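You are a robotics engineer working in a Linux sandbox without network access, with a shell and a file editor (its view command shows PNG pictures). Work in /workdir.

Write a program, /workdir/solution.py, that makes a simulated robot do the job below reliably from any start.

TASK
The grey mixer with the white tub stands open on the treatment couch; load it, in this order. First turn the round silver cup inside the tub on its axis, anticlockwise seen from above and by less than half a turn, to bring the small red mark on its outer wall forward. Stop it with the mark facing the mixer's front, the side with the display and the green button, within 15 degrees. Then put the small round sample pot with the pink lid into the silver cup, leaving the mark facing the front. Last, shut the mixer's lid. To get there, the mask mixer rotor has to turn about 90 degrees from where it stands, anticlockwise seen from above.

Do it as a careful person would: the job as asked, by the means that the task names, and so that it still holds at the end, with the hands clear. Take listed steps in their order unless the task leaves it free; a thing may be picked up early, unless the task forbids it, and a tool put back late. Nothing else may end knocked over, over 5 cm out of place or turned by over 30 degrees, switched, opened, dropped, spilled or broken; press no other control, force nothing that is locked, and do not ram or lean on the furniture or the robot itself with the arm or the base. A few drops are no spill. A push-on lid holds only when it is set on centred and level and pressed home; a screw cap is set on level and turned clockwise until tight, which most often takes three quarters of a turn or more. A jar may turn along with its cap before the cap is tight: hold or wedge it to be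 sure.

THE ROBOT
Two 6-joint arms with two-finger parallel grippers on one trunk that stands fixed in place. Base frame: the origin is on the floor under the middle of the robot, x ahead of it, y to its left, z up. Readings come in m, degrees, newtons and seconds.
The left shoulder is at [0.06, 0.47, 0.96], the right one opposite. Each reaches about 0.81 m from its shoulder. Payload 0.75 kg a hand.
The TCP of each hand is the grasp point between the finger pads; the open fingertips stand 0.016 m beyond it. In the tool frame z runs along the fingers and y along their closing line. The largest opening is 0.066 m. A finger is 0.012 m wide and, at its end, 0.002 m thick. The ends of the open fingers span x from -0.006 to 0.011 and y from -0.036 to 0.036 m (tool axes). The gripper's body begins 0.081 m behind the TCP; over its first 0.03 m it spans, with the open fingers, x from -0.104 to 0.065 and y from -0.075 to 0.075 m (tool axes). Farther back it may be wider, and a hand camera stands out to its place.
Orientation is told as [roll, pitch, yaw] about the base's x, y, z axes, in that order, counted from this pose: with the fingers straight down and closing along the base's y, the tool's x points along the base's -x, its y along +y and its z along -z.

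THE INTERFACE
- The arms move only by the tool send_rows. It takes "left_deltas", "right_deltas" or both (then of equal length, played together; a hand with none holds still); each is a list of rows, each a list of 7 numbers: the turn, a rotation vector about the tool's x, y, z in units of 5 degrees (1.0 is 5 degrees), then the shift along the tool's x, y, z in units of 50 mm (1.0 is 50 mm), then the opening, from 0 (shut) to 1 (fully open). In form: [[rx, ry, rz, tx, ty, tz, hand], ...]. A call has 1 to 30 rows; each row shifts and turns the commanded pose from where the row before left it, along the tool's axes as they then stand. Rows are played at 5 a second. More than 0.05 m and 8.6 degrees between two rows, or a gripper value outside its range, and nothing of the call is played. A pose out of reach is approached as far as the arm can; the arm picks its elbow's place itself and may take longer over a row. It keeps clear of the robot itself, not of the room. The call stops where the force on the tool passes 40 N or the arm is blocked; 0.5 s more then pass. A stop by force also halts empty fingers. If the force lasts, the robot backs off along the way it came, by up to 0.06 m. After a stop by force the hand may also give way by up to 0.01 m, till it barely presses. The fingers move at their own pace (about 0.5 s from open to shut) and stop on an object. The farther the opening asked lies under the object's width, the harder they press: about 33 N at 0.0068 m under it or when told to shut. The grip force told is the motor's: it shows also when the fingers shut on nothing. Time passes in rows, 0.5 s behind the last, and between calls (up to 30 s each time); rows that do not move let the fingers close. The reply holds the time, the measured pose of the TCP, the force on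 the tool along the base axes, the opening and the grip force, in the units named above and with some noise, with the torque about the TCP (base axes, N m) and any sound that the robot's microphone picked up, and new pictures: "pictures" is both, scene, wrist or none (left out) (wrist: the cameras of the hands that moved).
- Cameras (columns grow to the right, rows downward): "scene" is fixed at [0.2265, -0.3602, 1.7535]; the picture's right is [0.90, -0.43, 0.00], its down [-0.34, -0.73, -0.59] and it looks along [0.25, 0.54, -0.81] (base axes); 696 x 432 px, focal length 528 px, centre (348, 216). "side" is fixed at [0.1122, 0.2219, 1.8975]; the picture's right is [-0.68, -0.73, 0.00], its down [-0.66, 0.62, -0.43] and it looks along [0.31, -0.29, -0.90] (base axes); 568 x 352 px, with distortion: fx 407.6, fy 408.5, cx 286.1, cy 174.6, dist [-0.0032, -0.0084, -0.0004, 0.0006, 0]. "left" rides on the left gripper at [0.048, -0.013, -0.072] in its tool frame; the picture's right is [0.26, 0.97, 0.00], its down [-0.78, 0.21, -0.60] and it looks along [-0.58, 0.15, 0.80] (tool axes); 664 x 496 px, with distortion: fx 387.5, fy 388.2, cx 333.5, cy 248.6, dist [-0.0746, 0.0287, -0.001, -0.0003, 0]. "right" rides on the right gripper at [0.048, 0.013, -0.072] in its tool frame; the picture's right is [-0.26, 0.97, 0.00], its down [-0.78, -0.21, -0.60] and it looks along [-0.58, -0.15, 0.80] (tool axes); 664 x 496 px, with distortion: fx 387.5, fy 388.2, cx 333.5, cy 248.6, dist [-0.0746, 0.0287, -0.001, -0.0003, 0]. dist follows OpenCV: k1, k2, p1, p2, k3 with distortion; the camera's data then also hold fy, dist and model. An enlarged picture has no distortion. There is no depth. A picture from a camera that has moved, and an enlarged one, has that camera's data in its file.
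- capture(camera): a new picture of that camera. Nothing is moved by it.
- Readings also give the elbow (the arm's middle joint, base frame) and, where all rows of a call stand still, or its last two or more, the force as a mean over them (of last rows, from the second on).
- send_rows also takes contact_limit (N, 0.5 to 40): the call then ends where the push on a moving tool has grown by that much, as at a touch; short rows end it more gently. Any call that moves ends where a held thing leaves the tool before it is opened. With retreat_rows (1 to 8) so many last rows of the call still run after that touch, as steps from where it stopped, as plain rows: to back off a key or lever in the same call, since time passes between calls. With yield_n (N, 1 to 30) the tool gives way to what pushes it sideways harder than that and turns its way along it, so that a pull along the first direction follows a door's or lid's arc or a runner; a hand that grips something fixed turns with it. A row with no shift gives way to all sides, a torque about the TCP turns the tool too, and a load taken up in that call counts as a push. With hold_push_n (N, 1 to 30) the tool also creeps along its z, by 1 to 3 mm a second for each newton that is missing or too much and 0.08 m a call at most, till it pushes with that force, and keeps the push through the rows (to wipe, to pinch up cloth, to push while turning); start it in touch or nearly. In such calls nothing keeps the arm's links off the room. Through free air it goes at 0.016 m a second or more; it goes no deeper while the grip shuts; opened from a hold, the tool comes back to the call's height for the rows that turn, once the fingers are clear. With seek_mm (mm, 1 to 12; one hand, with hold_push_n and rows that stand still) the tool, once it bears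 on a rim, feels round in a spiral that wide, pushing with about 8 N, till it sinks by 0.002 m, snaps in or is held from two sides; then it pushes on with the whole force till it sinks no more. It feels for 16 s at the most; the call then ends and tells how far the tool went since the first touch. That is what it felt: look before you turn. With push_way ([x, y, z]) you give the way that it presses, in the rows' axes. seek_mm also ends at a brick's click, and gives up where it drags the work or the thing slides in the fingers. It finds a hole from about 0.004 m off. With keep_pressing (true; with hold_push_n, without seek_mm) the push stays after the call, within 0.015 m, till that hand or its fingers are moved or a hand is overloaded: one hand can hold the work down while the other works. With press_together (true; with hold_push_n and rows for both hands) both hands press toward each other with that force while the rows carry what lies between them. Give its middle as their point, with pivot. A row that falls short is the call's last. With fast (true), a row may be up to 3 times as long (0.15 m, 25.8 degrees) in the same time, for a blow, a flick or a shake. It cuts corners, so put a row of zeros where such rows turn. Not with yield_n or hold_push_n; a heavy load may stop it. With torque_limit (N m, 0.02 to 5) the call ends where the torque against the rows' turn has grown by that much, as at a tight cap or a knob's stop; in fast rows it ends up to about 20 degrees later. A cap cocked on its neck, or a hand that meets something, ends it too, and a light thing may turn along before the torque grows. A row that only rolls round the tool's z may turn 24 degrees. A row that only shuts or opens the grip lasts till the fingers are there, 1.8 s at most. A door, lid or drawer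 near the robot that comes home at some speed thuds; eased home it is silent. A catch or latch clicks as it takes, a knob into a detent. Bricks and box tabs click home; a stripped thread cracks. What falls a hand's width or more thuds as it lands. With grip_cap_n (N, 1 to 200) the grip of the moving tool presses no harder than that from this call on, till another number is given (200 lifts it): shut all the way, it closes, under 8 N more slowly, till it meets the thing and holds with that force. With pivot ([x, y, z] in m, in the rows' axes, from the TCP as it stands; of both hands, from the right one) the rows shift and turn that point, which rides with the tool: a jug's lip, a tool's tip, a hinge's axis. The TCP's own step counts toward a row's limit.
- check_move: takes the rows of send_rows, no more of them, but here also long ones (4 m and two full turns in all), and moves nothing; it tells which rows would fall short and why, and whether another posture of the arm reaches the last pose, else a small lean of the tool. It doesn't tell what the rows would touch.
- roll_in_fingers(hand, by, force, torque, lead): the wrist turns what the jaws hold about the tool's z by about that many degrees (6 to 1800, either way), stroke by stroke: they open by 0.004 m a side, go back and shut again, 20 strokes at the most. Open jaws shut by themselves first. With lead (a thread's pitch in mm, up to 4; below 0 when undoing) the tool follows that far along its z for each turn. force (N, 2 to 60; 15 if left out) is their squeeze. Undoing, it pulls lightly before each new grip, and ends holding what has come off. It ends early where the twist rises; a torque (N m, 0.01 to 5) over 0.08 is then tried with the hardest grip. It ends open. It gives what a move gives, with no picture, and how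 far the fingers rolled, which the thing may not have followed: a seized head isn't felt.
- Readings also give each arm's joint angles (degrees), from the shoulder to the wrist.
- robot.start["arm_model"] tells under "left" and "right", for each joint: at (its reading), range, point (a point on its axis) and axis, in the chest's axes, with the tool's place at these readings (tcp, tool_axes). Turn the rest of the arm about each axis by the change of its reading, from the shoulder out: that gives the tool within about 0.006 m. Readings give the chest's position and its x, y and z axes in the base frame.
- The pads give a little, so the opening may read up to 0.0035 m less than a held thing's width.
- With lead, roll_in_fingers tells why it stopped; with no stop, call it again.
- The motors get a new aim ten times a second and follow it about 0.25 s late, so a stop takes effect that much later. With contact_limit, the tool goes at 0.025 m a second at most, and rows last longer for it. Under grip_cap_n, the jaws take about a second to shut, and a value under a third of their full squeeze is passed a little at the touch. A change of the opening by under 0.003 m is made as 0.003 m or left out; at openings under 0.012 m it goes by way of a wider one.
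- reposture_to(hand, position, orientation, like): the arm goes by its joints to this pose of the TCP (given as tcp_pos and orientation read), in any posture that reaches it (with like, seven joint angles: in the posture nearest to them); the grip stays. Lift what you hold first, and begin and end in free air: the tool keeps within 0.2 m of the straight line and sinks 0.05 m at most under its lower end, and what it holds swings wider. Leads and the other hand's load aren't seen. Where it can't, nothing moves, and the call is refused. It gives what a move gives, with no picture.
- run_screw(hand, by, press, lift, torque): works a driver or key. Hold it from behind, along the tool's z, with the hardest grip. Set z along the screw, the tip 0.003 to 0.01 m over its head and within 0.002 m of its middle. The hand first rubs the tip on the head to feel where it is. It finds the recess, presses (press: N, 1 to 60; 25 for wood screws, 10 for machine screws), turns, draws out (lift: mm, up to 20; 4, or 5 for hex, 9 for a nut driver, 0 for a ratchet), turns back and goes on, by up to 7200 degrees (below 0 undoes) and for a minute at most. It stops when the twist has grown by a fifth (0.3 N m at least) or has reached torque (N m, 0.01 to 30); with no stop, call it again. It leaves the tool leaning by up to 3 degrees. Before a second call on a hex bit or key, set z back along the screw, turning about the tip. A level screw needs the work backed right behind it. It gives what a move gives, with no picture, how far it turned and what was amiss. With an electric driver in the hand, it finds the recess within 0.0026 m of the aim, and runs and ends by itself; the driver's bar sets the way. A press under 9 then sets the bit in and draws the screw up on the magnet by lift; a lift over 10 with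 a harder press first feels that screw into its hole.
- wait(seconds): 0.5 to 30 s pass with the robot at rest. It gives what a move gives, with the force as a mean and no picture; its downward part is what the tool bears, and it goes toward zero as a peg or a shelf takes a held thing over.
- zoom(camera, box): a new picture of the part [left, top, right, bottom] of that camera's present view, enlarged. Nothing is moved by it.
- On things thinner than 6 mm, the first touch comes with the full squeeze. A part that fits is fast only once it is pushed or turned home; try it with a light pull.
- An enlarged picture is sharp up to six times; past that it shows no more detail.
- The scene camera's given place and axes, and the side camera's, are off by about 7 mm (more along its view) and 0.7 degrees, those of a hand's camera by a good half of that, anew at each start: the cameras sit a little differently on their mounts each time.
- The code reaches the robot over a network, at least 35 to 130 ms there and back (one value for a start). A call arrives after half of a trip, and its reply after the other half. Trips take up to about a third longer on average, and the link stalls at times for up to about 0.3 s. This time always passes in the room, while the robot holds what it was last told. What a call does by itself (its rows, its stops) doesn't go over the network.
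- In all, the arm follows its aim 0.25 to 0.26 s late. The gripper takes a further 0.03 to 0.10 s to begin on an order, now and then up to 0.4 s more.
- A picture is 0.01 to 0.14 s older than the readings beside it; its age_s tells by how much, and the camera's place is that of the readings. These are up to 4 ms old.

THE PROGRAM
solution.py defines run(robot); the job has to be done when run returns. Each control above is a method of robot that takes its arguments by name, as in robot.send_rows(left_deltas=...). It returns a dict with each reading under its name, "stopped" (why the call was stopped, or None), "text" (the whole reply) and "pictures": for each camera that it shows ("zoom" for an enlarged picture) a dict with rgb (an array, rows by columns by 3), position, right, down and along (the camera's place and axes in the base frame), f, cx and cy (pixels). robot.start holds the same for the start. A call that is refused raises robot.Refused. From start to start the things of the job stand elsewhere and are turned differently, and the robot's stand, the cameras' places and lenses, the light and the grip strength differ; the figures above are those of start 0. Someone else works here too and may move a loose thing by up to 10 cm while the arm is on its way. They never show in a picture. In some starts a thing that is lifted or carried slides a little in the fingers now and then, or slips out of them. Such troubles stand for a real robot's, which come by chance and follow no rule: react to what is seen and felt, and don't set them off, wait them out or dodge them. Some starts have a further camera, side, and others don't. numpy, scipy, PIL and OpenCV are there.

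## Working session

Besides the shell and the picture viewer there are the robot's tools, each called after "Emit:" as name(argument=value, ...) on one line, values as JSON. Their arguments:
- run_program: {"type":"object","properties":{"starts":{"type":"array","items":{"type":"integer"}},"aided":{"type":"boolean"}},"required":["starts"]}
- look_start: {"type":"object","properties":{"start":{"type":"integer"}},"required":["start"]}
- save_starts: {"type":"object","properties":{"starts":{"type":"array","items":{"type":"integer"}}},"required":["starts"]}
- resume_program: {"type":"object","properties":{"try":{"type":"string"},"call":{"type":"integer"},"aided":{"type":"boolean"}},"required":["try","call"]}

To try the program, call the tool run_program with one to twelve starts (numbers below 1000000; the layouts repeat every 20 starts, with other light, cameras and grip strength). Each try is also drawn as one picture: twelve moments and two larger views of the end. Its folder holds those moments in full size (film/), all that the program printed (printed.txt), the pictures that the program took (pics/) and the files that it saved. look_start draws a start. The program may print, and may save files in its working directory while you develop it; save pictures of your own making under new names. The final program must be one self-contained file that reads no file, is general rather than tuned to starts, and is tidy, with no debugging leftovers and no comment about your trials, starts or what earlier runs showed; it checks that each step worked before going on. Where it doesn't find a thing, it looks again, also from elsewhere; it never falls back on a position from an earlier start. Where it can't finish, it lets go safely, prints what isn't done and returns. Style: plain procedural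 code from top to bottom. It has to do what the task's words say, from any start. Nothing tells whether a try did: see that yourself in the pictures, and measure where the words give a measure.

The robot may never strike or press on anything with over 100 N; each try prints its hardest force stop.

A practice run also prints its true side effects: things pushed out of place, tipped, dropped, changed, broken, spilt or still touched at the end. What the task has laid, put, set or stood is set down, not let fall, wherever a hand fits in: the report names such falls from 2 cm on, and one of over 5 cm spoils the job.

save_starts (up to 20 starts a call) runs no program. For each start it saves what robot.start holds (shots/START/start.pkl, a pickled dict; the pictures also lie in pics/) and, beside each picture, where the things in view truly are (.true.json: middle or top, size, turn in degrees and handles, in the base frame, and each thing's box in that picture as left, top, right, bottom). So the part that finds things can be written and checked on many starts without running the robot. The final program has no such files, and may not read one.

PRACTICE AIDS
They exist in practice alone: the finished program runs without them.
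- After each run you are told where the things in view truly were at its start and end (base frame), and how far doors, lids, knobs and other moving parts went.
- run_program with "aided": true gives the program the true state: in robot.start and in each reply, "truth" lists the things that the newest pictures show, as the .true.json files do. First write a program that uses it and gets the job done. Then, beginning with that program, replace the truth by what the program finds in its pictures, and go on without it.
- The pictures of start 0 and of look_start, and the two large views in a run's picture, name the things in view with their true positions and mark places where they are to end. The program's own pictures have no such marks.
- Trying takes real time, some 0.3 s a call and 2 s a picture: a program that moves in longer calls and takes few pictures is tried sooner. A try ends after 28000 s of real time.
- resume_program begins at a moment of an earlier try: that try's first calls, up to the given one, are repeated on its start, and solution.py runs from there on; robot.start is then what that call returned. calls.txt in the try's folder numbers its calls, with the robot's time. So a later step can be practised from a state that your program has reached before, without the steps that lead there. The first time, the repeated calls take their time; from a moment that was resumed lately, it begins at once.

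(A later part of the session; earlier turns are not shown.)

Emit:
run_program(starts=[0,1,9,10], aided=true)

```text
start 0: the program ran to its end; ended at 501 s after 255 calls; force stops 0; side effects: none; picture: runs/007_start0/film.png
truly, at the start (base frame, m): mask mixer rotor middle [0.44, -0.1, 0.813], turned to 180.0 degrees (shut 0.0, open 360.0); sample pot of cream middle [0.486, 0.178, 0.749], turned 166.0 degrees; mask mixer rotor cup top [0.44, -0.1, 0.802], turned 90.0 degrees; mask mixer lid middle [0.518, -0.1, 0.98], turned to 85.0 degrees (shut 0.0, open 100.0); mask mixer start button middle [0.314, -0.148, 0.785], slid to -0.0 (shut 0.0, open 0.003); mask mixer middle [0.413, -0.1, 0.815], turned -90.0 degrees
truly, at the end (base frame, m): mask mixer rotor middle [0.44, -0.1, 0.813], turned to 268.3 degrees (shut 0.0, open 360.0); mask mixer rotor cup top [0.44, -0.1, 0.802], turned 178.0 degrees; mask mixer lid middle [0.518, -0.1, 0.98], turned to 85.0 degrees (shut 0.0, open 100.0)
truly, parts that move: mask mixer rotor turns from 0 (shut) to 360 (open) degrees: 180 at the start, 180 to 268.3 on the way, 268.3 at the end; mask mixer lid turns from 0 (shut) to 100 (open) degrees: 85 at the start, 85 to 85 on the way, 85 at the end; mask mixer start button slides from 0 (shut) to 3 (open) mm: -0 at the start, -0 to -0 on the way, -0 at the end
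Setback (put the sample pot into the cup): no way to carry the pot from where it lies
Setback (put the sample pot into the cup): no way to carry the pot from where it lies
Setback (put the sample pot into the cup): no way to carry the pot from where it lies
Setback (put the sample pot into the cup): no way to carry the pot from where it lies
Setback (put the sample pot into the cup): no way to carry the pot from where it lies
Setback (put the sample pot into the cup): no way to carry the pot from where it lies
Not done: put the sample pot into the cup; shut the lid
END t=501 calls=255 cpu=101

start 1: the program ran to its end; ended at 92 s after 37 calls; force stops 0; side effects: none; picture: runs/007_start1/film.png
truly, at the start (base frame, m): mask mixer rotor middle [0.453, 0.028, 0.813], turned to 180.0 degrees (shut 0.0, open 360.0); sample pot of cream middle [0.375, 0.126, 0.749], turned 17.0 degrees; mask mixer rotor cup top [0.453, 0.028, 0.802], turned 135.0 degrees; mask mixer lid middle [0.508, 0.083, 0.98], turned to 85.0 degrees (shut 0.0, open 100.0)
truly, at the end (base frame, m): mask mixer rotor middle [0.453, 0.028, 0.813], turned to 180.0 degrees (shut 0.0, open 360.0); sample pot of cream middle [0.375, 0.126, 0.749], turned 17.0 degrees; mask mixer rotor cup top [0.453, 0.028, 0.802], turned 135.0 degrees; mask mixer lid middle [0.508, 0.083, 0.98], turned to 85.0 degrees (shut 0.0, open 100.0)
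truly, parts that move: mask mixer rotor turns from 0 (shut) to 360 (open) degrees: 180 at the start, 180 to 180 on the way, 180 at the end; mask mixer lid turns from 0 (shut) to 100 (open) degrees: 85 at the start, 85 to 85 on the way, 85 at the end; mask mixer start button slides from 0 (shut) to 3 (open) mm: -0 at the start, -0 to -0 on the way, -0 at the end
Setback (turn the cup's mark to the front): no clear way for the left hand
Setback (turn the cup's mark to the front): no clear way for the left hand
Setback (turn the cup's mark to the front): no clear way for the left hand
Setback (turn the cup's mark to the front): no clear way for the left hand
Setback (turn the cup's mark to the front): no clear way for the left hand
Setback (turn the cup's mark to the front): no clear way for the left hand
Not done: turn the cup's mark to the front; put the sample pot into the cup; shut the lid
END t=92 calls=37 cpu=50

start 9: the program ran to its end; ended at 290 s after 167 calls; force stops 1, the hardest at 40 N; side effects: none; picture: runs/007_start9/film.png
truly, at the start (base frame, m): mask mixer rotor middle [0.523, -0.042, 0.813], turned to 180.0 degrees (shut 0.0, open 360.0); sample pot of cream middle [0.424, 0.057, 0.749], turned -85.0 degrees; mask mixer rotor cup top [0.523, -0.042, 0.802], turned 135.0 degrees; mask mixer lid middle [0.579, 0.013, 0.98], turned to 85.0 degrees (shut 0.0, open 100.0)
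truly, at the end (base frame, m): mask mixer rotor middle [0.523, -0.042, 0.813], turned to 275.6 degrees (shut 0.0, open 360.0); sample pot of cream middle [0.517, -0.048, 0.812], turned -34.0 degrees; mask mixer rotor cup top [0.523, -0.042, 0.802], turned -130.0 degrees; mask mixer lid middle [0.522, -0.044, 0.898], turned to -0.0 degrees (shut 0.0, open 100.0)
truly, parts that move: mask mixer rotor turns from 0 (shut) to 360 (open) degrees: 180 at the start, 178.8 to 296.6 on the way, 275.6 at the end; mask mixer lid turns from 0 (shut) to 100 (open) degrees: 85 at the start, -0 to 86.6 on the way, -0 at the end; mask mixer start button slides from 0 (shut) to 3 (open) mm: -0 at the start, -0 to -0 on the way, -0 at the end
Setback (turn the cup's mark to the front): the right hand was stopped: stopped in row 2 (right hand): the force on the tool passed its limit at 40 N (the readings are from after the stop); the commanded pose is now the measured one
Done.
END t=290 calls=167 cpu=29

start 10: the program ran to its end; ended at 115 s after 68 calls; force stops 2, the hardest at 52 N; side effects: none; picture: runs/007_start10/film.png
truly, at the start (base frame, m): mask mixer rotor middle [0.347, 0.276, 0.813], turned to 180.0 degrees (shut 0.0, open 360.0); sample pot of cream middle [0.267, 0.376, 0.749], turned -112.0 degrees; mask mixer rotor cup top [0.347, 0.276, 0.802], turned 135.0 degrees; mask mixer lid middle [0.402, 0.331, 0.98], turned to 85.0 degrees (shut 0.0, open 100.0); mask mixer middle [0.327, 0.256, 0.815], turned -45.0 degrees; mask mixer start button middle [0.291, 0.153, 0.785], slid to -0.0 (shut 0.0, open 0.003)
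truly, at the end (base frame, m): mask mixer rotor middle [0.347, 0.276, 0.813], turned to 269.8 degrees (shut 0.0, open 360.0); sample pot of cream middle [0.267, 0.376, 0.749], turned -112.0 degrees; mask mixer rotor cup top [0.347, 0.276, 0.802], turned -135.0 degrees; mask mixer lid middle [0.402, 0.331, 0.98], turned to 85.0 degrees (shut 0.0, open 100.0); mask mixer middle [0.327, 0.256, 0.815], turned -45.0 degrees; mask mixer plug middle [0.468, 0.338, 0.765], turned -50.0 degrees; mask mixer start button middle [0.291, 0.153, 0.785], slid to -0.0 (shut 0.0, open 0.003); red light mat middle [0.453, 0.624, 0.74], its own corners [[-0.221, 0.995, 0.632], [0.843, -0.074, 0.822], [1.117, 0.197, 0.827], [0.061, 1.277, 0.631]], 87% lying open; pair of eye shields middle [0.448, 0.066, 0.748], turned -45.0 degrees
truly, parts that move: mask mixer rotor turns from 0 (shut) to 360 (open) degrees: 180 at the start, 180 to 269.8 on the way, 269.8 at the end; mask mixer lid turns from 0 (shut) to 100 (open) degrees: 85 at the start, 85 to 85 on the way, 85 at the end; mask mixer start button slides from 0 (shut) to 3 (open) mm: -0 at the start, -0 to -0 on the way, -0 at the end
Setback (put the sample pot into the cup): the left hand was stopped: stopped in row 4 (left hand): the force on the tool passed its limit at 52 N (the readings are from after the stop); the commanded pose is now the measured one
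The left hand could not be cleared: no clear way for the left hand
Setback (put the sample pot into the cup): no clear way for the left hand
Setback (put the sample pot into the cup): the left hand was stopped: stopped in row 4 (left hand): the force on the tool passed its limit at 51 N (the readings are from after the stop); the commanded pose is now the measured one
The left hand could not be cleared: no clear way for the left hand
Setback (put the sample pot into the cup): no clear way for the left hand
The left hand could not be cleared: no clear way for the left hand
Setback (put the sample pot into the cup): no clear way for the left hand
The left hand could not be cleared: no clear way for the left hand
Setback (put the sample pot into the cup): no clear way for the left hand
The left hand could not be cleared: no clear way for the left hand
The left hand could not be cleared: no clear way for the left hand
Not done: put the sample pot into the cup; shut the lid
END t=110 calls=68 cpu=41
```

```bash
cd /workdir; grep -v '^      #' runs/007_start0/full.txt | cut -c1-200 | head -40; echo; cut -c1-200 runs/007_start1/full.txt | head -24; echo; cut -c1-200 runs/007_start10/full.txt | sed -n '/MARK #3/,$p' | head -40
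```

```text
MIXER [ 0.448 -0.087] yaw 0.2 [0.44, -0.1, 0.8] ['0.93', '0.99']
   align #4 right far n122 s0.75 off [0.0, 0.0, 1.7] tw [0.3, 3.0, 1.3] jump [0.0, 0.0, 1.7] lid 85 M [0.4373, -0.0933] [0.44, -0.1, 0.8] 85.0
MARK #5 92.5 true 90.0
SWING right 1.8 2 43.8 lean  4@ 143 hd 168 cl  7 b 58 r-117 z0.844
   align #8 right near n76 s0.78 off [-4.5, 3.4, 1.6] tw [0.7, 1.7, 1.4] jump [-4.5, 3.4, -0.1] lid 85 M [0.4373, -0.0933] [0.44, -0.1, 0.8] 85.0
   align #12 right near n56 s0.81 off [-4.0, 4.1, 1.3] tw [0.6, 1.8, -0.2] jump [0.5, 0.7, -0.3] lid 85 M [0.4373, -0.0933] [0.44, -0.1, 0.8] 85.0
   align #22 right near n58 s0.81 off [-3.8, 3.8, 1.4] tw [1.0, 1.7, -0.5] jump [0.1, -0.3, 0.1] lid 85 M [0.4373, -0.0933] [0.44, -0.1, 0.8] 85.0
     reach miss [-1.3, -1.4, -5.3] 5.7
   align #34 right far n122 s0.71 off [4.0, -0.6, -1.3] tw [-0.6, 2.3, -0.7] jump [7.8, -4.3, -2.7] lid 85 M [0.4373, -0.0933] [0.44, -0.1, 0.8] 85.0
MARK #35 178.0 true 178.3
   align #39 left far n121 s0.73 off [-1.4, 7.3, 5.0] tw [-1.9, -0.3, -0.4] jump [-1.4, 7.3, 5.0] lid 85 M [0.4373, -0.0933] [0.44, -0.1, 0.8] 85.0
POT #42 [0.4829, 0.1862, 0.7431] [0.486, 0.178, 0.749] 0 ['42/0.75p', '27/0.51p', '21/0.46', '21/0.37p']
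CARRY left 7.2 lean  0@ 180 hd 360 cl123 b 61 r -36 z0.766 -> lean  0@ 180 hd 360 cl 21 b 69 r -58 z0.763 [0.32679027 0.06637032 0.74      ]
POT #45 [0.4843, 0.1854, 0.7499] [0.486, 0.178, 0.749] 0 ['30/0.58p']
POT #48 None [0.43, 0.217, 0.749] 0 ['8/0.16p']
POT #51 None [0.43, 0.217, 0.749] 0 ['24/0.43p', '22/0.41p', '22/0.41p', '22/0.39p']
POT #54 [0.3015, -0.1463, 0.7391] [0.43, 0.217, 0.749] 0 ['29/0.54p', '27/0.48', '26/0.46p', '20/0.45p']
Setback (put the sample pot into the cup): no way to carry the pot from where it lies
Traceback (most recent call last):
  File "solution.py", line 1085, in run
    steps[0][1](job)
    ~~~~~~~~~~~^^^^^
  File "solution.py", line 1014, in load_pot
    plan = plan_carry(job, foot)
  File "solution.py", line 1135, in g
    r = f(*a, **k)
  File "solution.py", line 624, in plan_carry
    raise Setback("no way to carry the pot from where it lies")
<run_path>.Setback: no way to carry the pot from where it lies
MIXER [ 0.448 -0.108] yaw -0.2 [0.44, -0.1, 0.8] ['0.93', '0.99']
   align #59 left far n129 s0.73 off [0.0, 0.0, 3.9] tw [-1.8, -0.4, -0.9] jump [1.4, -7.3, -1.0] lid 85 M [0.4385, -0.1017] [0.44, -0.1, 0.8] 85.0
POT #62 [0.4279, 0.216, 0.7421] [0.43, 0.217, 0.749] 0 ['37/0.68p', '25/0.48p', '22/0.41', '21/0.38']
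CARRY left 6.8 lean  0@ 180 hd 360 cl162 b 83 r -37 z0.765 -> lean  0@ 180 hd 360 cl 21 b 69 r -58 z0.763 [0.3289594  0.05866149 0.74      ]
POT #65 [0.4322, 0.218, 0.7439] [0.43, 0.217, 0.749] 0 ['34/0.65p']
     reach miss [-0.4, 1.9, -2.9] 3.4
POT #70 [0.4307, 0.2179, 0.7432] [0.43, 0.217, 0.749] 0 ['29/0.56p']
POT #103 [0.2933, 0.2199, 0.735] [0.136, 0.148, 0.055] 180 ['25/0.46p', '21/0.46', '22/0.39', '21/0.37']
CARRY left 6.8 lean  0@ 180 hd 360 cl 58 b109 r -49 z0.758 -> lean  0@ 180 hd 360 cl 21 b 69 r -58 z0.763 [0.3289594  0.05866149 0.74      ]
     reach miss [0.7, -0.5, 3.5] 3.6
POT #107 None [0.136, 0.148, 0.055] 180 ['14/0.26p']

MIXER [0.463 0.029] yaw 44.8 [0.453, 0.028, 0.8] ['0.80', '0.87']
      #3 t6.7 r n1 [0.3028, -0.47, 1.1897] F [-9.2, -0.1, -11.9] g 0.0659 0.0 q [0, -17, 0, 82, 0, 114, 0] R 180.0  
      #4 t9.9 l n13 [0.3911, 0.0717, 1.0404] F [-13.5, 12.9, -5.0] g 0.0659 0.0 q [42, 22, 0, 65, 20, 79, 53] R 180.0  
   align #5 left far n135 s0.74 off [0.0, 0.0, 1.1] tw [0.5, 2.8, 0.2] jump [0.0, 0.0, 1.1] lid 85 M [0.4499, 0.0234] [0.453, 0.028, 0.8] 85.0
MARK #6 90.0 true 90.0
SWING left 5.7 4 22.5 lean 12@ 109 hd 248 cl  4 b 48 r  12 z0.844
Setback (turn the cup's mark to the front): no clear way for the left hand
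Traceback (most recent call last):
  File "solution.py", line 1135, in g
    r = f(*a, **k)
  File "solution.py", line 941, in swing_cup
    travel(job, hand, plan.first @ shift(z=-0.09))
    ~~~~~~^^^^^^^^^^^^^^^^^^^^^^^^^^^^^^^^^^^^^^^^
  File "solution.py", line 754, in travel
    route = plan_route(job, hand, goal)
  File "solution.py", line 687, in plan_route
    raise Setback(f"no clear way for the {hand} hand")
<run_path>.Setback: no clear way for the left hand
      #7 t16.9 l n14 [0.3105, 0.4682, 1.1835] F [11.2, -0.6, 8.4] g 0.0401 0.0 q [0, -15, 0, 82, 1, 113, 0] R 180.0  
MIXER [0.463 0.029] yaw 44.8 [0.453, 0.028, 0.8] ['0.80', '0.87']
      #10 t25.6 l n14 [0.3865, 0.0754, 1.0408] F [-11.6, 12.1, -4.1] g 0.0659 0.1 q [43, 19, 0, 70, 18, 75, 52] R 180.0  
   align #11 left far n133 s0.73 off [0.0, 0.0, 0.5] tw [0.4, 2.9, 0.3] jump [0.0, 0.0, -0.6] lid 85 M [0.4502, 0.0237] [0.453, 0.028, 0.8] 85.0
MARK #12 89.0 true 90.0
SWING left 5.7 4 22.8 lean 12@ 109 hd 248 cl  4 b 48 r  13 z0.844

MARK #31 179.5 true 179.8
      #32 t58.6 l n18 [0.1579, 0.4005, 0.9764] F [7.8, -5.8, 7.0] g 0.0659 0.1 q [32, -33, 0, 137, 1, 91, 2] R 269.8  
POT #33 [0.2733, 0.3782, 0.7426] [0.267, 0.376, 0.749] 0 ['43/0.80p', '43/0.79p', '18/0.47p', '17/0.46p']
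CARRY left 5.2 lean  0@ 180 hd 270 cl  6 b135 r  25 z0.766 -> lean  5@ 140 hd 140 cl 11 b113 r 135 z0.825 None
      #34 t61.8 l n5 [0.2724, 0.3749, 0.8545] F [2.9, -2.8, 7.0] g 0.056 0.0 q [23, -8, 0, 143, 1, 44, -21] R 269.8  
POT #35 [0.2691, 0.3775, 0.7499] [0.267, 0.376, 0.749] 0 ['32/0.62p']
      #36 t63.4 l n4 [0.2703, 0.3746, 0.8082] F [3.6, -0.9, 7.3] g 0.056 0.1 q [23, 0, 0, 146, 1, 31, -22] R 269.8  
      #37 t64.2 l n1 [0.268, 0.373, 0.8071] F [1.4, 0.5, 3.5] g 0.056 0.0 q [23, 0, 0, 146, 2, 31, -23] R 269.8  
POT #38 [0.2707, 0.3767, 0.7449] [0.267, 0.376, 0.749] 0 ['38/0.75p']
      #39 t66.2 l n4 [0.2721, 0.3715, 0.7827] F [-6.1, 3.2, 3.5] g 0.056 0.1 q [23, 6, 0, 147, 3, 24, -24] R 269.8 stopped in row 4 (left hand): the force on the tool passed its limit at 52 N (the rea
Setback (put the sample pot into the cup): the left hand was stopped: stopped in row 4 (left hand): the force on the tool passed its limit at 52 N (the readings are from after the stop); the commanded
Traceback (most recent call last):
  File "solution.py", line 986, in take_pot
    reach(job, hand, grasp @ shift(z=-height), 0.012, 0.0015)
    ~~~~~^^^^^^^^^^^^^^^^^^^^^^^^^^^^^^^^^^^^^^^^^^^^^^^^^^^^
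  File "solution.py", line 1135, in g
    r = f(*a, **k)
  File "solution.py", line 732, in reach
    follow(job, hand, line(where(arm), goal, step))
    ~~~~~~^^^^^^^^^^^^^^^^^^^^^^^^^^^^^^^^^^^^^^^^^
  File "solution.py", line 719, in follow
    raise Setback(f"the {hand} hand was stopped: {stopped}")
<run_path>.Setback: the left hand was stopped: stopped in row 4 (left hand): the force on the tool passed its limit at 52 N (the readings are from after the stop); the commanded pose is now the measur
      #40 t67.7 l n4 [0.2717, 0.3716, 0.7828] F [1.1, -0.2, -3.3] g 0.04 0.0 q [23, 6, 0, 147, 3, 24, -23] R 269.8  stops so far: 1, the hardest at 52 N
      #41 t69.5 l n6 [0.2644, 0.3742, 0.8568] F [-1.6, -0.3, -12.2] g 0.04 0.2 q [23, -9, 0, 144, 2, 44, -22] R 269.8  stops so far: 1, the hardest at 52 N
The left hand could not be cleared: no clear way for the left hand
MIXER [0.34 0.27] yaw 45.2 [0.347, 0.276, 0.8] ['0.96', '0.94']
Setback (put the sample pot into the cup): no clear way for the left hand
Traceback (most recent call last):
  File "solution.py", line 882, in look_into_tub
    look_from(job, hand, turn("z", azimuth) @ [0.12, 0, 1.12], [0, 0, CUP_Z])
    ~~~~~~~~~^^^^^^^^^^^^^^^^^^^^^^^^^^^^^^^^^^^^^^^^^^^^^^^^^^^^^^^^^^^^^^^^
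  File "solution.py", line 878, in look_from
    travel(job, hand, plan_view(job, hand, eye, target), within=0.015)
    ~~~~~~^^^^^^^^^^^^^^^^^^^^^^^^^^^^^^^^^^^^^^^^^^^^^^^^^^^^^^^^^^^^
  File "solution.py", line 754, in travel
    route = plan_route(job, hand, goal)
  File "solution.py", line 687, in plan_route
    raise Setback(f"no clear way for the {hand} hand")
<run_path>.Setback: no clear way for the left hand
```

```bash
cd /workdir && cut -c1-190 runs/007_start9/full.txt | head -130
```

```text
MIXER [ 0.526 -0.043] yaw 45.2 [0.523, -0.042, 0.8] ['0.96', '0.90']
      #3 t8.8 l n11 [0.3089, 0.4712, 1.1889] F [11.8, -0.1, 14.3] g 0.066 0.2 q [0, -15, 0, 80, 0, 115, 0] R 180.0  
      #4 t12.9 r n16 [0.448, -0.0232, 1.0312] F [-10.1, -14.0, -2.8] g 0.066 0.0 q [52, 27, 0, 63, -11, 59, 140] R 180.0  
   align #5 right far n109 s0.70 off [0.0, 0.0, 2.4] tw [-0.1, -2.7, 2.6] jump [0.0, 0.0, 2.4] lid 85 M [0.5268, -0.0491] [0.523, -0.042, 0.8] 85.0
MARK #6 91.5 true 90.0
SWING right 8.7 4 22.1 lean 20@ 169 hd 349 cl  2 b 40 r  12 z0.844
      #7 t18.5 r n17 [0.4991, -0.0627, 0.9279] F [-18.0, -15.6, -3.9] g 0.04 0.1 q [43, 40, 0, 56, -2, 65, 13] R 180.0  
      #8 t19.3 r n1 [0.5001, -0.0666, 0.9245] F [3.5, 4.3, 4.4] g 0.04 0.1 q [43, 40, 0, 57, -2, 65, 12] R 180.0  
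   align #9 right near n94 s0.75 off [3.3, -0.1, 1.4] tw [0.3, -2.2, 2.5] jump [3.3, -0.1, -1.1] lid 85 M [0.5268, -0.0491] [0.523, -0.042, 0.8] 85.0
      #10 t20.9 r n3 [0.5102, -0.0595, 0.8768] F [-17.1, -17.5, -1.6] g 0.04 0.0 q [43, 45, 0, 56, -2, 60, 12] R 180.0  
   align #11 right near n66 s0.80 off [3.5, -0.3, 1.0] tw [-0.0, -2.3, 2.5] jump [0.2, -0.2, -0.4] lid 85 M [0.5268, -0.0491] [0.523, -0.042, 0.8] 85.0
      #12 t22.6 r n4 [0.52, -0.0502, 0.8433] F [-18.1, -16.4, 2.3] g 0.04 0.0 q [43, 50, 0, 52, -2, 58, 12] R 180.0  
      #13 t28.9 r n4 [0.5224, -0.0502, 0.845] F [-13.8, -12.9, 4.7] g 0.0552 0.1 q [43, 51, 0, 52, -2, 58, 12] R 178.8  
      #14 t30.7 r n6 [0.5229, -0.0503, 0.8455] F [-15.0, -12.4, 3.1] g 0.0554 0.0 q [40, 50, 0, 52, 7, 58, -15] R 199.6  
      #15 t32.5 r n4 [0.5228, -0.0505, 0.8436] F [-20.3, -16.6, 0.7] g 0.0405 0.0 q [40, 51, 0, 52, 7, 59, -15] R 199.7  
      #16 t33.5 r n2 [0.5136, -0.0599, 0.851] F [21.4, 18.8, -3.7] g 0.0405 0.0 q [40, 48, 0, 54, 7, 60, -16] R 202.2  
      #17 t34.6 r n2 [0.5148, -0.0628, 0.8763] F [22.4, 17.6, -2.0] g 0.0405 0.0 q [39, 45, 0, 55, 7, 61, -16] R 202.2  
      #18 t36.0 r n4 [0.5116, -0.0593, 0.8779] F [3.6, 2.2, -5.5] g 0.0405 0.0 q [43, 45, 0, 56, -2, 60, 12] R 202.2  
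      #19 t36.8 r n1 [0.5107, -0.058, 0.8782] F [-3.0, -3.3, -4.8] g 0.0405 0.1 q [43, 45, 0, 56, -2, 60, 12] R 202.2  
   align #20 right near n71 s0.83 off [3.1, -0.2, 1.4] tw [0.2, -2.3, 2.5] jump [-0.4, 0.1, 0.3] lid 85 M [0.5268, -0.0491] [0.523, -0.042, 0.8] 85.0
      #21 t38.5 r n4 [0.5232, -0.0466, 0.8631] F [-19.0, -16.8, 1.1] g 0.0405 0.0 q [43, 49, 0, 51, -3, 59, 12] R 202.2  
      #22 t39.5 r n2 [0.5231, -0.0477, 0.845] F [-13.8, -12.3, 0.8] g 0.0405 0.0 q [43, 51, 0, 51, -3, 58, 12] R 202.2  
      #23 t40.4 r n1 [0.5227, -0.0482, 0.8431] F [2.2, 3.2, 5.1] g 0.0405 0.1 q [43, 51, 0, 51, -2, 58, 12] R 202.2  
      #24 t41.2 r n1 [0.5227, -0.0487, 0.8431] F [22.9, 21.5, 8.4] g 0.0405 0.2 q [43, 51, 0, 52, -2, 58, 12] R 202.2  
      #25 t47.4 r n4 [0.523, -0.0497, 0.8437] F [14.7, 13.7, 6.3] g 0.0529 0.1 q [43, 50, 0, 52, -2, 58, 12] R 202.2  
      #26 t49.2 r n6 [0.5231, -0.0497, 0.8444] F [-9.3, -6.0, -2.3] g 0.0534 0.1 q [40, 50, 0, 52, 7, 58, -15] R 223.2  
      #27 t50.9 r n4 [0.5213, -0.0524, 0.8431] F [-1.4, -0.6, 4.1] g 0.0405 0.0 q [40, 50, 0, 52, 7, 59, -16] R 223.6  
      #28 t51.9 r n2 [0.5138, -0.0626, 0.8484] F [21.8, 19.1, -4.6] g 0.0403 0.1 q [39, 49, 0, 55, 6, 60, -16] R 228.5  
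      #29 t52.9 r n2 [0.5144, -0.0638, 0.872] F [7.5, 6.2, -7.0] g 0.0405 0.0 q [39, 46, 0, 55, 6, 61, -15] R 229.3  
     reach miss [-1.3, -2.7, -3.6] 4.7
      #30 t54.4 r n4 [0.512, -0.0587, 0.8781] F [5.7, 3.8, -6.9] g 0.0405 0.1 q [43, 45, 0, 56, -3, 60, 12] R 229.3  
   align #31 right near n74 s0.84 off [3.2, -0.1, 1.4] tw [0.1, -2.3, 2.5] jump [0.1, 0.1, -0.0] lid 85 M [0.5268, -0.0491] [0.523, -0.042, 0.8] 85.0
      #32 t56.1 r n4 [0.5221, -0.0478, 0.8688] F [-18.2, -16.7, 1.4] g 0.0405 0.1 q [43, 48, 0, 52, -3, 59, 12] R 229.3  
      #33 t57.3 r n3 [0.5219, -0.0487, 0.8435] F [-14.6, -11.7, 3.1] g 0.0405 0.1 q [43, 51, 0, 52, -2, 58, 12] R 229.3  
      #34 t58.2 r n1 [0.5219, -0.049, 0.8432] F [-20.1, -17.4, -0.1] g 0.0405 0.0 q [43, 51, 0, 52, -2, 58, 12] R 229.3  
      #35 t59.0 r n1 [0.522, -0.0492, 0.8429] F [7.3, 8.5, 8.8] g 0.0405 0.1 q [43, 51, 0, 52, -2, 58, 12] R 229.3  
      #36 t65.2 r n4 [0.5225, -0.0494, 0.8431] F [5.3, 5.5, 7.7] g 0.0524 0.1 q [43, 51, 0, 52, -2, 58, 12] R 229.1  
      #37 t67.0 r n6 [0.5227, -0.0494, 0.8436] F [-17.0, -13.1, -0.1] g 0.0524 0.0 q [40, 51, 0, 52, 7, 58, -15] R 250.2  
      #38 t68.7 r n4 [0.5235, -0.0506, 0.8428] F [-11.7, -9.9, 2.8] g 0.0396 0.1 q [40, 51, 0, 52, 7, 58, -16] R 250.4  
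      #39 t69.7 r n2 [0.514, -0.0631, 0.8503] F [21.1, 17.8, -3.9] g 0.0396 0.0 q [39, 48, 0, 55, 7, 60, -16] R 253.0  
      #40 t70.8 r n2 [0.5156, -0.0645, 0.8724] F [7.5, 6.3, -7.2] g 0.0396 0.1 q [39, 46, 0, 55, 6, 61, -15] R 253.0  
     reach miss [0.0, -3.4, -3.2] 4.6
      #41 t72.2 r n4 [0.5107, -0.0572, 0.8786] F [-3.1, -2.7, -8.0] g 0.0396 0.0 q [43, 45, 0, 56, -2, 60, 12] R 253.0  
      #42 t73.0 r n1 [0.5113, -0.0575, 0.8795] F [-5.0, -5.3, -6.6] g 0.0396 0.0 q [43, 45, 0, 55, -2, 60, 12] R 253.0  
      #43 t73.8 r n1 [0.5119, -0.0565, 0.8805] F [-4.5, -5.2, -2.4] g 0.0396 0.1 q [43, 45, 0, 55, -2, 60, 12] R 253.0  
      #44 t74.7 r n1 [0.5128, -0.0555, 0.8809] F [8.4, 9.0, 1.1] g 0.0396 0.1 q [43, 45, 0, 55, -2, 60, 12] R 253.0  
     reach miss [1.2, 1.7, 5.3] 5.7
   align #45 right near n70 s0.81 off [3.3, -0.2, 1.3] tw [0.1, -2.4, 2.5] jump [0.2, -0.0, -0.0] lid 85 M [0.5268, -0.0491] [0.523, -0.042, 0.8] 85.0
      #46 t76.5 r n4 [0.52, -0.0494, 0.8524] F [-18.1, -16.1, 0.8] g 0.0396 0.0 q [43, 49, 0, 52, -2, 59, 12] R 253.0  
      #47 t77.3 r n1 [0.523, -0.0488, 0.8433] F [-21.3, -19.4, -0.4] g 0.0396 0.1 q [43, 51, 0, 51, -2, 58, 12] R 253.0  
      #48 t78.1 r n1 [0.5232, -0.049, 0.8431] F [5.3, 5.5, 5.6] g 0.0396 0.2 q [43, 51, 0, 51, -2, 58, 12] R 253.0  
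      #49 t79.0 r n1 [0.5229, -0.0492, 0.8434] F [21.5, 20.3, 7.5] g 0.0396 0.0 q [43, 51, 0, 52, -2, 58, 12] R 253.0  
      #50 t85.2 r n4 [0.5224, -0.0493, 0.8437] F [11.2, 9.8, 2.7] g 0.0531 0.1 q [43, 50, 0, 52, -3, 58, 13] R 252.8  
      #51 t87.0 r n6 [0.5226, -0.0493, 0.8441] F [-13.0, -9.3, -2.2] g 0.0536 0.0 q [40, 51, 0, 52, 6, 58, -15] R 274.4  
      #52 t88.6 r n4 [0.5206, -0.0512, 0.8426] F [6.2, 5.2, 5.0] g 0.0396 0.1 q [40, 51, 0, 52, 7, 59, -15] R 274.5  
      #53 t89.7 r n2 [0.5146, -0.0624, 0.8505] F [21.1, 18.5, -4.5] g 0.0396 0.1 q [39, 48, 0, 54, 7, 60, -15] R 279.7  
      #54 t90.9 r n2 [0.5155, -0.0633, 0.8757] F [18.2, 15.4, -4.7] g 0.0396 0.0 q [39, 45, 0, 55, 6, 61, -15] R 279.7  
      #55 t92.1 r n3 [0.5042, -0.0759, 0.9296] F [20.2, 17.3, -1.1] g 0.0396 0.0 q [39, 39, 0, 58, 6, 65, -15] R 279.7  
     reach miss [-0.8, 2.8, 2.1] 3.6
      #56 t95.5 r n13 [0.4564, -0.0946, 1.0352] F [13.5, 10.0, 0.1] g 0.0655 0.1 q [34, 26, 0, 62, 25, 75, 60] R 279.7  
   align #57 right far n142 s0.74 off [3.7, -0.1, 0.1] tw [0.1, -3.1, 0.9] jump [0.3, 0.0, -1.2] lid 85 M [0.5268, -0.0491] [0.523, -0.042, 0.8] 85.0
MARK #58 190.5 true 189.7
SWING right 4.5 2 -5.2 lean 16@ 183 hd 193 cl  8 b 35 r 163 z0.843
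      #59 t101.3 r n14 [0.501, -0.0758, 0.9517] F [-13.5, -11.8, -1.2] g 0.0396 0.1 q [40, 40, 0, 51, 4, 73, 163] R 279.7  
      #60 t102.3 r n2 [0.5022, -0.0727, 0.9278] F [-20.0, -17.1, -3.5] g 0.0396 0.1 q [40, 43, 0, 50, 3, 73, 163] R 279.7  
   align #61 right near n68 s0.79 off [0.7, -1.8, -1.2] tw [0.5, -3.0, 0.5] jump [-2.9, -1.6, -1.3] lid 85 M [0.5268, -0.0491] [0.523, -0.042, 0.8] 85.0
      #62 t103.8 r n3 [0.5148, -0.061, 0.8774] F [-19.4, -17.7, -0.9] g 0.0396 0.0 q [40, 49, 0, 47, 3, 69, 163] R 279.7  
   align #63 right near n63 s0.95 off [2.2, -2.2, -0.8] tw [0.3, -2.2, 1.6] jump [1.4, -0.5, 0.3] lid 85 M [0.5268, -0.0491] [0.523, -0.042, 0.8] 85.0
      #64 t105.3 r n3 [0.5207, -0.0522, 0.8438] F [-20.2, -19.0, 0.8] g 0.0396 0.1 q [41, 54, 0, 44, 3, 67, 163] R 279.7  
      #65 t112.0 r n4 [0.5222, -0.0527, 0.8464] F [9.0, 9.2, 4.9] g 0.0596 0.1 q [41, 54, 0, 44, 3, 67, 163] R 279.8  
      #66 t113.1 r n2 [0.522, -0.0524, 0.8463] F [-5.7, -6.2, 9.2] g 0.0596 0.0 q [41, 54, 0, 44, 1, 67, 170] R 274.6  
      #67 t114.5 r n4 [0.5219, -0.0506, 0.8448] F [-11.7, -12.0, 2.3] g 0.0396 0.0 q [41, 54, 0, 44, 1, 66, 170] R 274.5  
      #68 t115.8 r n2 [0.5156, -0.0607, 0.8435] F [-18.2, -15.3, 1.1] g 0.0396 0.0 q [41, 52, 0, 48, 0, 66, 170] R 293.4 stopped in row 2 (right hand): the force on the tool passed its limit
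Setback (turn the cup's mark to the front): the right hand was stopped: stopped in row 2 (right hand): the force on the tool passed its limit at 40 N (the readings are from after the stop); 
Traceback (most recent call last):
  File "solution.py", line 952, in swing_cup
    reach(job, hand, swung(job, plan.first, plan.stroke) @ shift(z=-0.035), within=0.01)
    ~~~~~^^^^^^^^^^^^^^^^^^^^^^^^^^^^^^^^^^^^^^^^^^^^^^^^^^^^^^^^^^^^^^^^^^^^^^^^^^^^^^^
  File "solution.py", line 1135, in g
    r = f(*a, **k)
  File "solution.py", line 732, in reach
    follow(job, hand, line(where(arm), goal, step))
    ~~~~~~^^^^^^^^^^^^^^^^^^^^^^^^^^^^^^^^^^^^^^^^^
  File "solution.py", line 719, in follow
    raise Setback(f"the {hand} hand was stopped: {stopped}")
<run_path>.Setback: the right hand was stopped: stopped in row 2 (right hand): the force on the tool passed its limit at 40 N (the readings are from after the stop); the commanded pose is no
      #69 t117.2 r n4 [0.5159, -0.0605, 0.8437] F [-14.8, -13.1, 1.2] g 0.0396 0.0 q [41, 52, 0, 48, 0, 66, 170] R 293.4  stops so far: 1, the hardest at 40 N
      #70 t119.0 r n6 [0.503, -0.0742, 0.9008] F [20.9, 18.1, -2.7] g 0.0396 0.0 q [41, 45, 0, 50, 0, 72, 170] R 296.4  stops so far: 1, the hardest at 40 N
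      #71 t124.0 r n22 [0.3037, -0.4766, 1.1977] F [12.3, 1.0, 9.6] g 0.0396 0.1 q [-3, -16, 0, 80, 2, 115, -1] R 296.4  stops so far: 1, the hardest at 40 N
MIXER [ 0.528 -0.036] yaw 44.4 [0.523, -0.042, 0.8] ['0.96', '0.90']
      #74 t132.4 r n14 [0.4538, -0.0862, 1.0369] F [-16.5, -12.9, -5.3] g 0.0655 0.0 q [35, 27, 0, 60, 26, 77, 59] R 296.4  stops so far: 1, the hardest at 40 N
   align #75 right far n143 s0.73 off [0.0, 0.0, -1.4] tw [0.1, -3.3, -0.1] jump [-2.2, 2.2, -0.5] lid 85 M [0.5242, -0.0505] [0.523, -0.042, 0.8] 86.6
MARK #76 206.5 true 206.39999999999998
SWING right 7.6 2 -13.2 lean 20@ 187 hd   7 cl  2 b 40 r -13 z0.844
      #77 t138.0 r n14 [0.5039, -0.0735, 0.9302] F [-18.6, -15.4, -2.6] g 0.0396 0.1 q [39, 40, 0, 55, 6, 67, -11] R 296.4  stops so far: 1, the hardest at 40 N
   align #78 right near n87 s0.74 off [0.6, -1.0, 1.3] tw [0.0, -2.6, 1.3] jump [0.6, -1.0, 2.7] lid 85 M [0.5242, -0.0505] [0.523, -0.042, 0.8] 86.6
      #79 t139.5 r n3 [0.5162, -0.0594, 0.8788] F [-5.5, -6.6, 4.6] g 0.0396 0.1 q [40, 45, 0, 55, 5, 60, -11] R 296.4  stops so far: 1, the hardest at 40 N
      #80 t140.3 r n1 [0.5146, -0.0607, 0.8728] F [-18.9, -18.2, -1.2] g 0.0396 0.1 q [40, 46, 0, 55, 5, 60, -10] R 296.4  stops so far: 1, the hardest at 40 N
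   align #81 right near n58 s0.81 off [0.8, -1.9, 0.8] tw [0.1, -2.2, 1.5] jump [0.2, -0.9, -0.5] lid 85 M [0.5242, -0.0505] [0.523, -0.042, 0.8] 86.6
      #82 t141.8 r n3 [0.5201, -0.0517, 0.8431] F [-18.5, -16.8, 1.7] g 0.0396 0.1 q [40, 50, 0, 53, 5, 58, -10] R 296.4  stops so far: 1, the hardest at 40 N
      #83 t142.6 r n1 [0.5228, -0.0494, 0.844] F [-3.9, -3.1, 3.5] g 0.0396 0.1 q [41, 50, 0, 52, 4, 58, -10] R 296.4  stops so far: 1, the hardest at 40 N
      #84 t143.5 r n1 [0.5234, -0.0488, 0.8441] F [5.2, 3.9, 3.0] g 0.0396 0.0 q [41, 50, 0, 52, 4, 57, -9] R 296.4  stops so far: 1, the hardest at 40 N
      #85 t144.3 r n1 [0.5211, -0.0501, 0.843] F [-5.4, -4.4, 1.4] g 0.0396 0.1 q [41, 50, 0, 52, 4, 58, -10] R 296.4  stops so far: 1, the hardest at 40 N
      #86 t150.5 r n4 [0.5215, -0.0506, 0.8434] F [-9.6, -8.7, 2.6] g 0.0513 0.1 q [40, 51, 0, 52, 4, 58, -10] R 296.6  stops so far: 1, the hardest at 40 N
      #87 t152.0 r n4 [0.5212, -0.0498, 0.8435] F [8.4, 7.2, 6.6] g 0.0524 0.1 q [42, 50, 0, 52, 0, 58, 6] R 284.7  stops so far: 1, the hardest at 40 N
      #88 t153.4 r n4 [0.5209, -0.0501, 0.8429] F [3.8, 3.2, 4.7] g 0.0396 0.0 q [42, 50, 0, 52, 0, 58, 6] R 284.7  stops so far: 1, the hardest at 40 N
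      #89 t154.4 r n2 [0.5099, -0.0594, 0.8507] F [21.6, 17.7, -4.6] g 0.0396 0.1 q [42, 48, 0, 56, -1, 59, 7] R 285.0  stops so far: 1, the hardest at 40 N
      #90 t155.4 r n2 [0.5113, -0.0575, 0.8765] F [20.5, 17.9, -3.4] g 0.0396 0.1 q [42, 45, 0, 56, -1, 60, 7] R 285.0  stops so far: 1, the hardest at 40 N
      #91 t156.5 r n2 [0.5112, -0.0603, 0.8754] F [-3.6, -2.2, -8.4] g 0.0396 0.0 q [40, 45, 0, 56, 4, 60, -10] R 285.0  stops so far: 1, the hardest at 40 N
      #92 t157.3 r n1 [0.5125, -0.0605, 0.877] F [-0.2, 0.8, -5.3] g 0.0396 0.1 q [40, 45, 0, 56, 5, 60, -10] R 285.0  stops so far: 1, the hardest at 40 N
   align #93 right near n61 s0.79 off [0.5, -1.7, 1.3] tw [0.1, -2.4, 1.4] jump [-0.3, 0.3, 0.5] lid 85 M [0.5242, -0.0505] [0.523, -0.042, 0.8] 86.6
      #94 t159.0 r n4 [0.5256, -0.0476, 0.8668] F [-18.5, -14.8, 1.9] g 0.0396 0.1 q [40, 49, 0, 52, 5, 59, -10] R 285.0  stops so far: 1, the hardest at 40 N
      #95 t160.2 r n3 [0.525, -0.0486, 0.8473] F [-6.4, -6.0, 2.9] g 0.0396 0.0 q [40, 50, 0, 52, 5, 58, -10] R 285.0  stops so far: 1, the hardest at 40 N
      #96 t161.0 r n1 [0.5246, -0.0508, 0.8447] F [0.3, 0.0, 4.3] g 0.0396 0.1 q [40, 51, 0, 52, 5, 58, -10] R 285.0  stops so far: 1, the hardest at 40 N
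      #97 t161.9 r n1 [0.5216, -0.0529, 0.84] F [5.3, 3.2, 3.8] g 0.0396 0.1 q [40, 51, 0, 53, 5, 58, -10] R 285.0  stops so far: 1, the hardest at 40 N
     reach miss [-0.4, -2.1, -2.8] 3.5
      #98 t168.1 r n4 [0.5209, -0.0518, 0.8399] F [-7.1, -6.4, 3.0] g 0.0437 0.0 q [40, 51, 0, 52, 5, 58, -10] R 285.4  stops so far: 1, the hardest at 40 N
      #99 t169.5 r n4 [0.5213, -0.0518, 0.8414] F [6.1, 2.9, 8.8] g 0.0476 0.0 q [42, 50, 0, 52, 0, 58, 3] R 275.7  stops so far: 1, the hardest at 40 N
      #100 t171.1 r n4 [0.5219, -0.0539, 0.8414] F [-2.1, -5.1, 7.3] g 0.0405 0.0 q [42, 50, 0, 52, -1, 58, 5] R 274.8  stops so far: 1, the hardest at 40 N
      #101 t172.2 r n2 [0.5102, -0.0582, 0.8479] F [21.7, 18.5, -4.4] g 0.0405 0.1 q [42, 48, 0, 55, 0, 59, 7] R 271.6  stops so far: 1, the hardest at 40 N
      #102 t173.2 r n2 [0.5103, -0.0574, 0.8746] F [17.3, 14.8, -4.3] g 0.0407 0.0 q [42, 45, 0, 56, 0, 60, 7] R 272.2  stops so far: 1, the hardest at 40 N
      #103 t174.5 r n3 [0.4966, -0.0687, 0.928] F [19.5, 17.8, -0.6] g 0.0407 0.0 q [42, 38, 0, 58, 0, 64, 7] R 272.2  stops so far: 1, the hardest at 40 N
      #104 t177.4 r n11 [0.4553, -0.0904, 1.0373] F [20.3, 15.5, 3.9] g 0.0655 0.0 q [35, 26, 0, 61, 25, 76, 59] R 272.2  stops so far: 1, the hardest at 40 N
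   align #105 right far n139 s0.70 off [-0.4, -0.1, -1.2] tw [0.1, -3.4, 0.1] jump [-0.9, 1.6, -2.5] lid 85 M [0.5242, -0.0505] [0.523, -0.042, 0.8] 86.6
MARK #106 182.5 true 182.2
      #107 t181.8 r n15 [0.3019, -0.4746, 1.1964] F [11.4, 1.2, 9.9] g 0.0655 0.0 q [-2, -16, 0, 80, 2, 115, -1] R 272.2  stops so far: 1, the hardest at 40 N
      #108 t186.1 l n18 [0.4335, -0.0411, 1.0415] F [-14.0, 21.0, -6.6] g 0.066 0.0 q [55, 31, 0, 55, -7, 54, 140] R 272.2  stops so far: 1, the hardest at 40 N
   align #109 left far n140 s0.80 off [6.7, 1.4, -5.1] tw [0.1, 3.7, 1.4] jump [6.7, 1.4, -5.1] lid 85 M [0.5242, -0.0505] [0.523, -0.042, 0.8] 86.6
      #110 t188.5 l n6 [0.3272, 0.0822, 0.9814] F [9.0, -14.7, 0.9] g 0.066 0.1 q [56, 3, 0, 107, -5, 35, 144] R 272.2  stops so far: 1, the hardest at 40 N
POT #111 [0.4245, 0.0454, 0.7411] [0.424, 0.057, 0.749] 0 ['42/0.79p', '42/0.77p', '41/0.79p', '39/0.76p']
```

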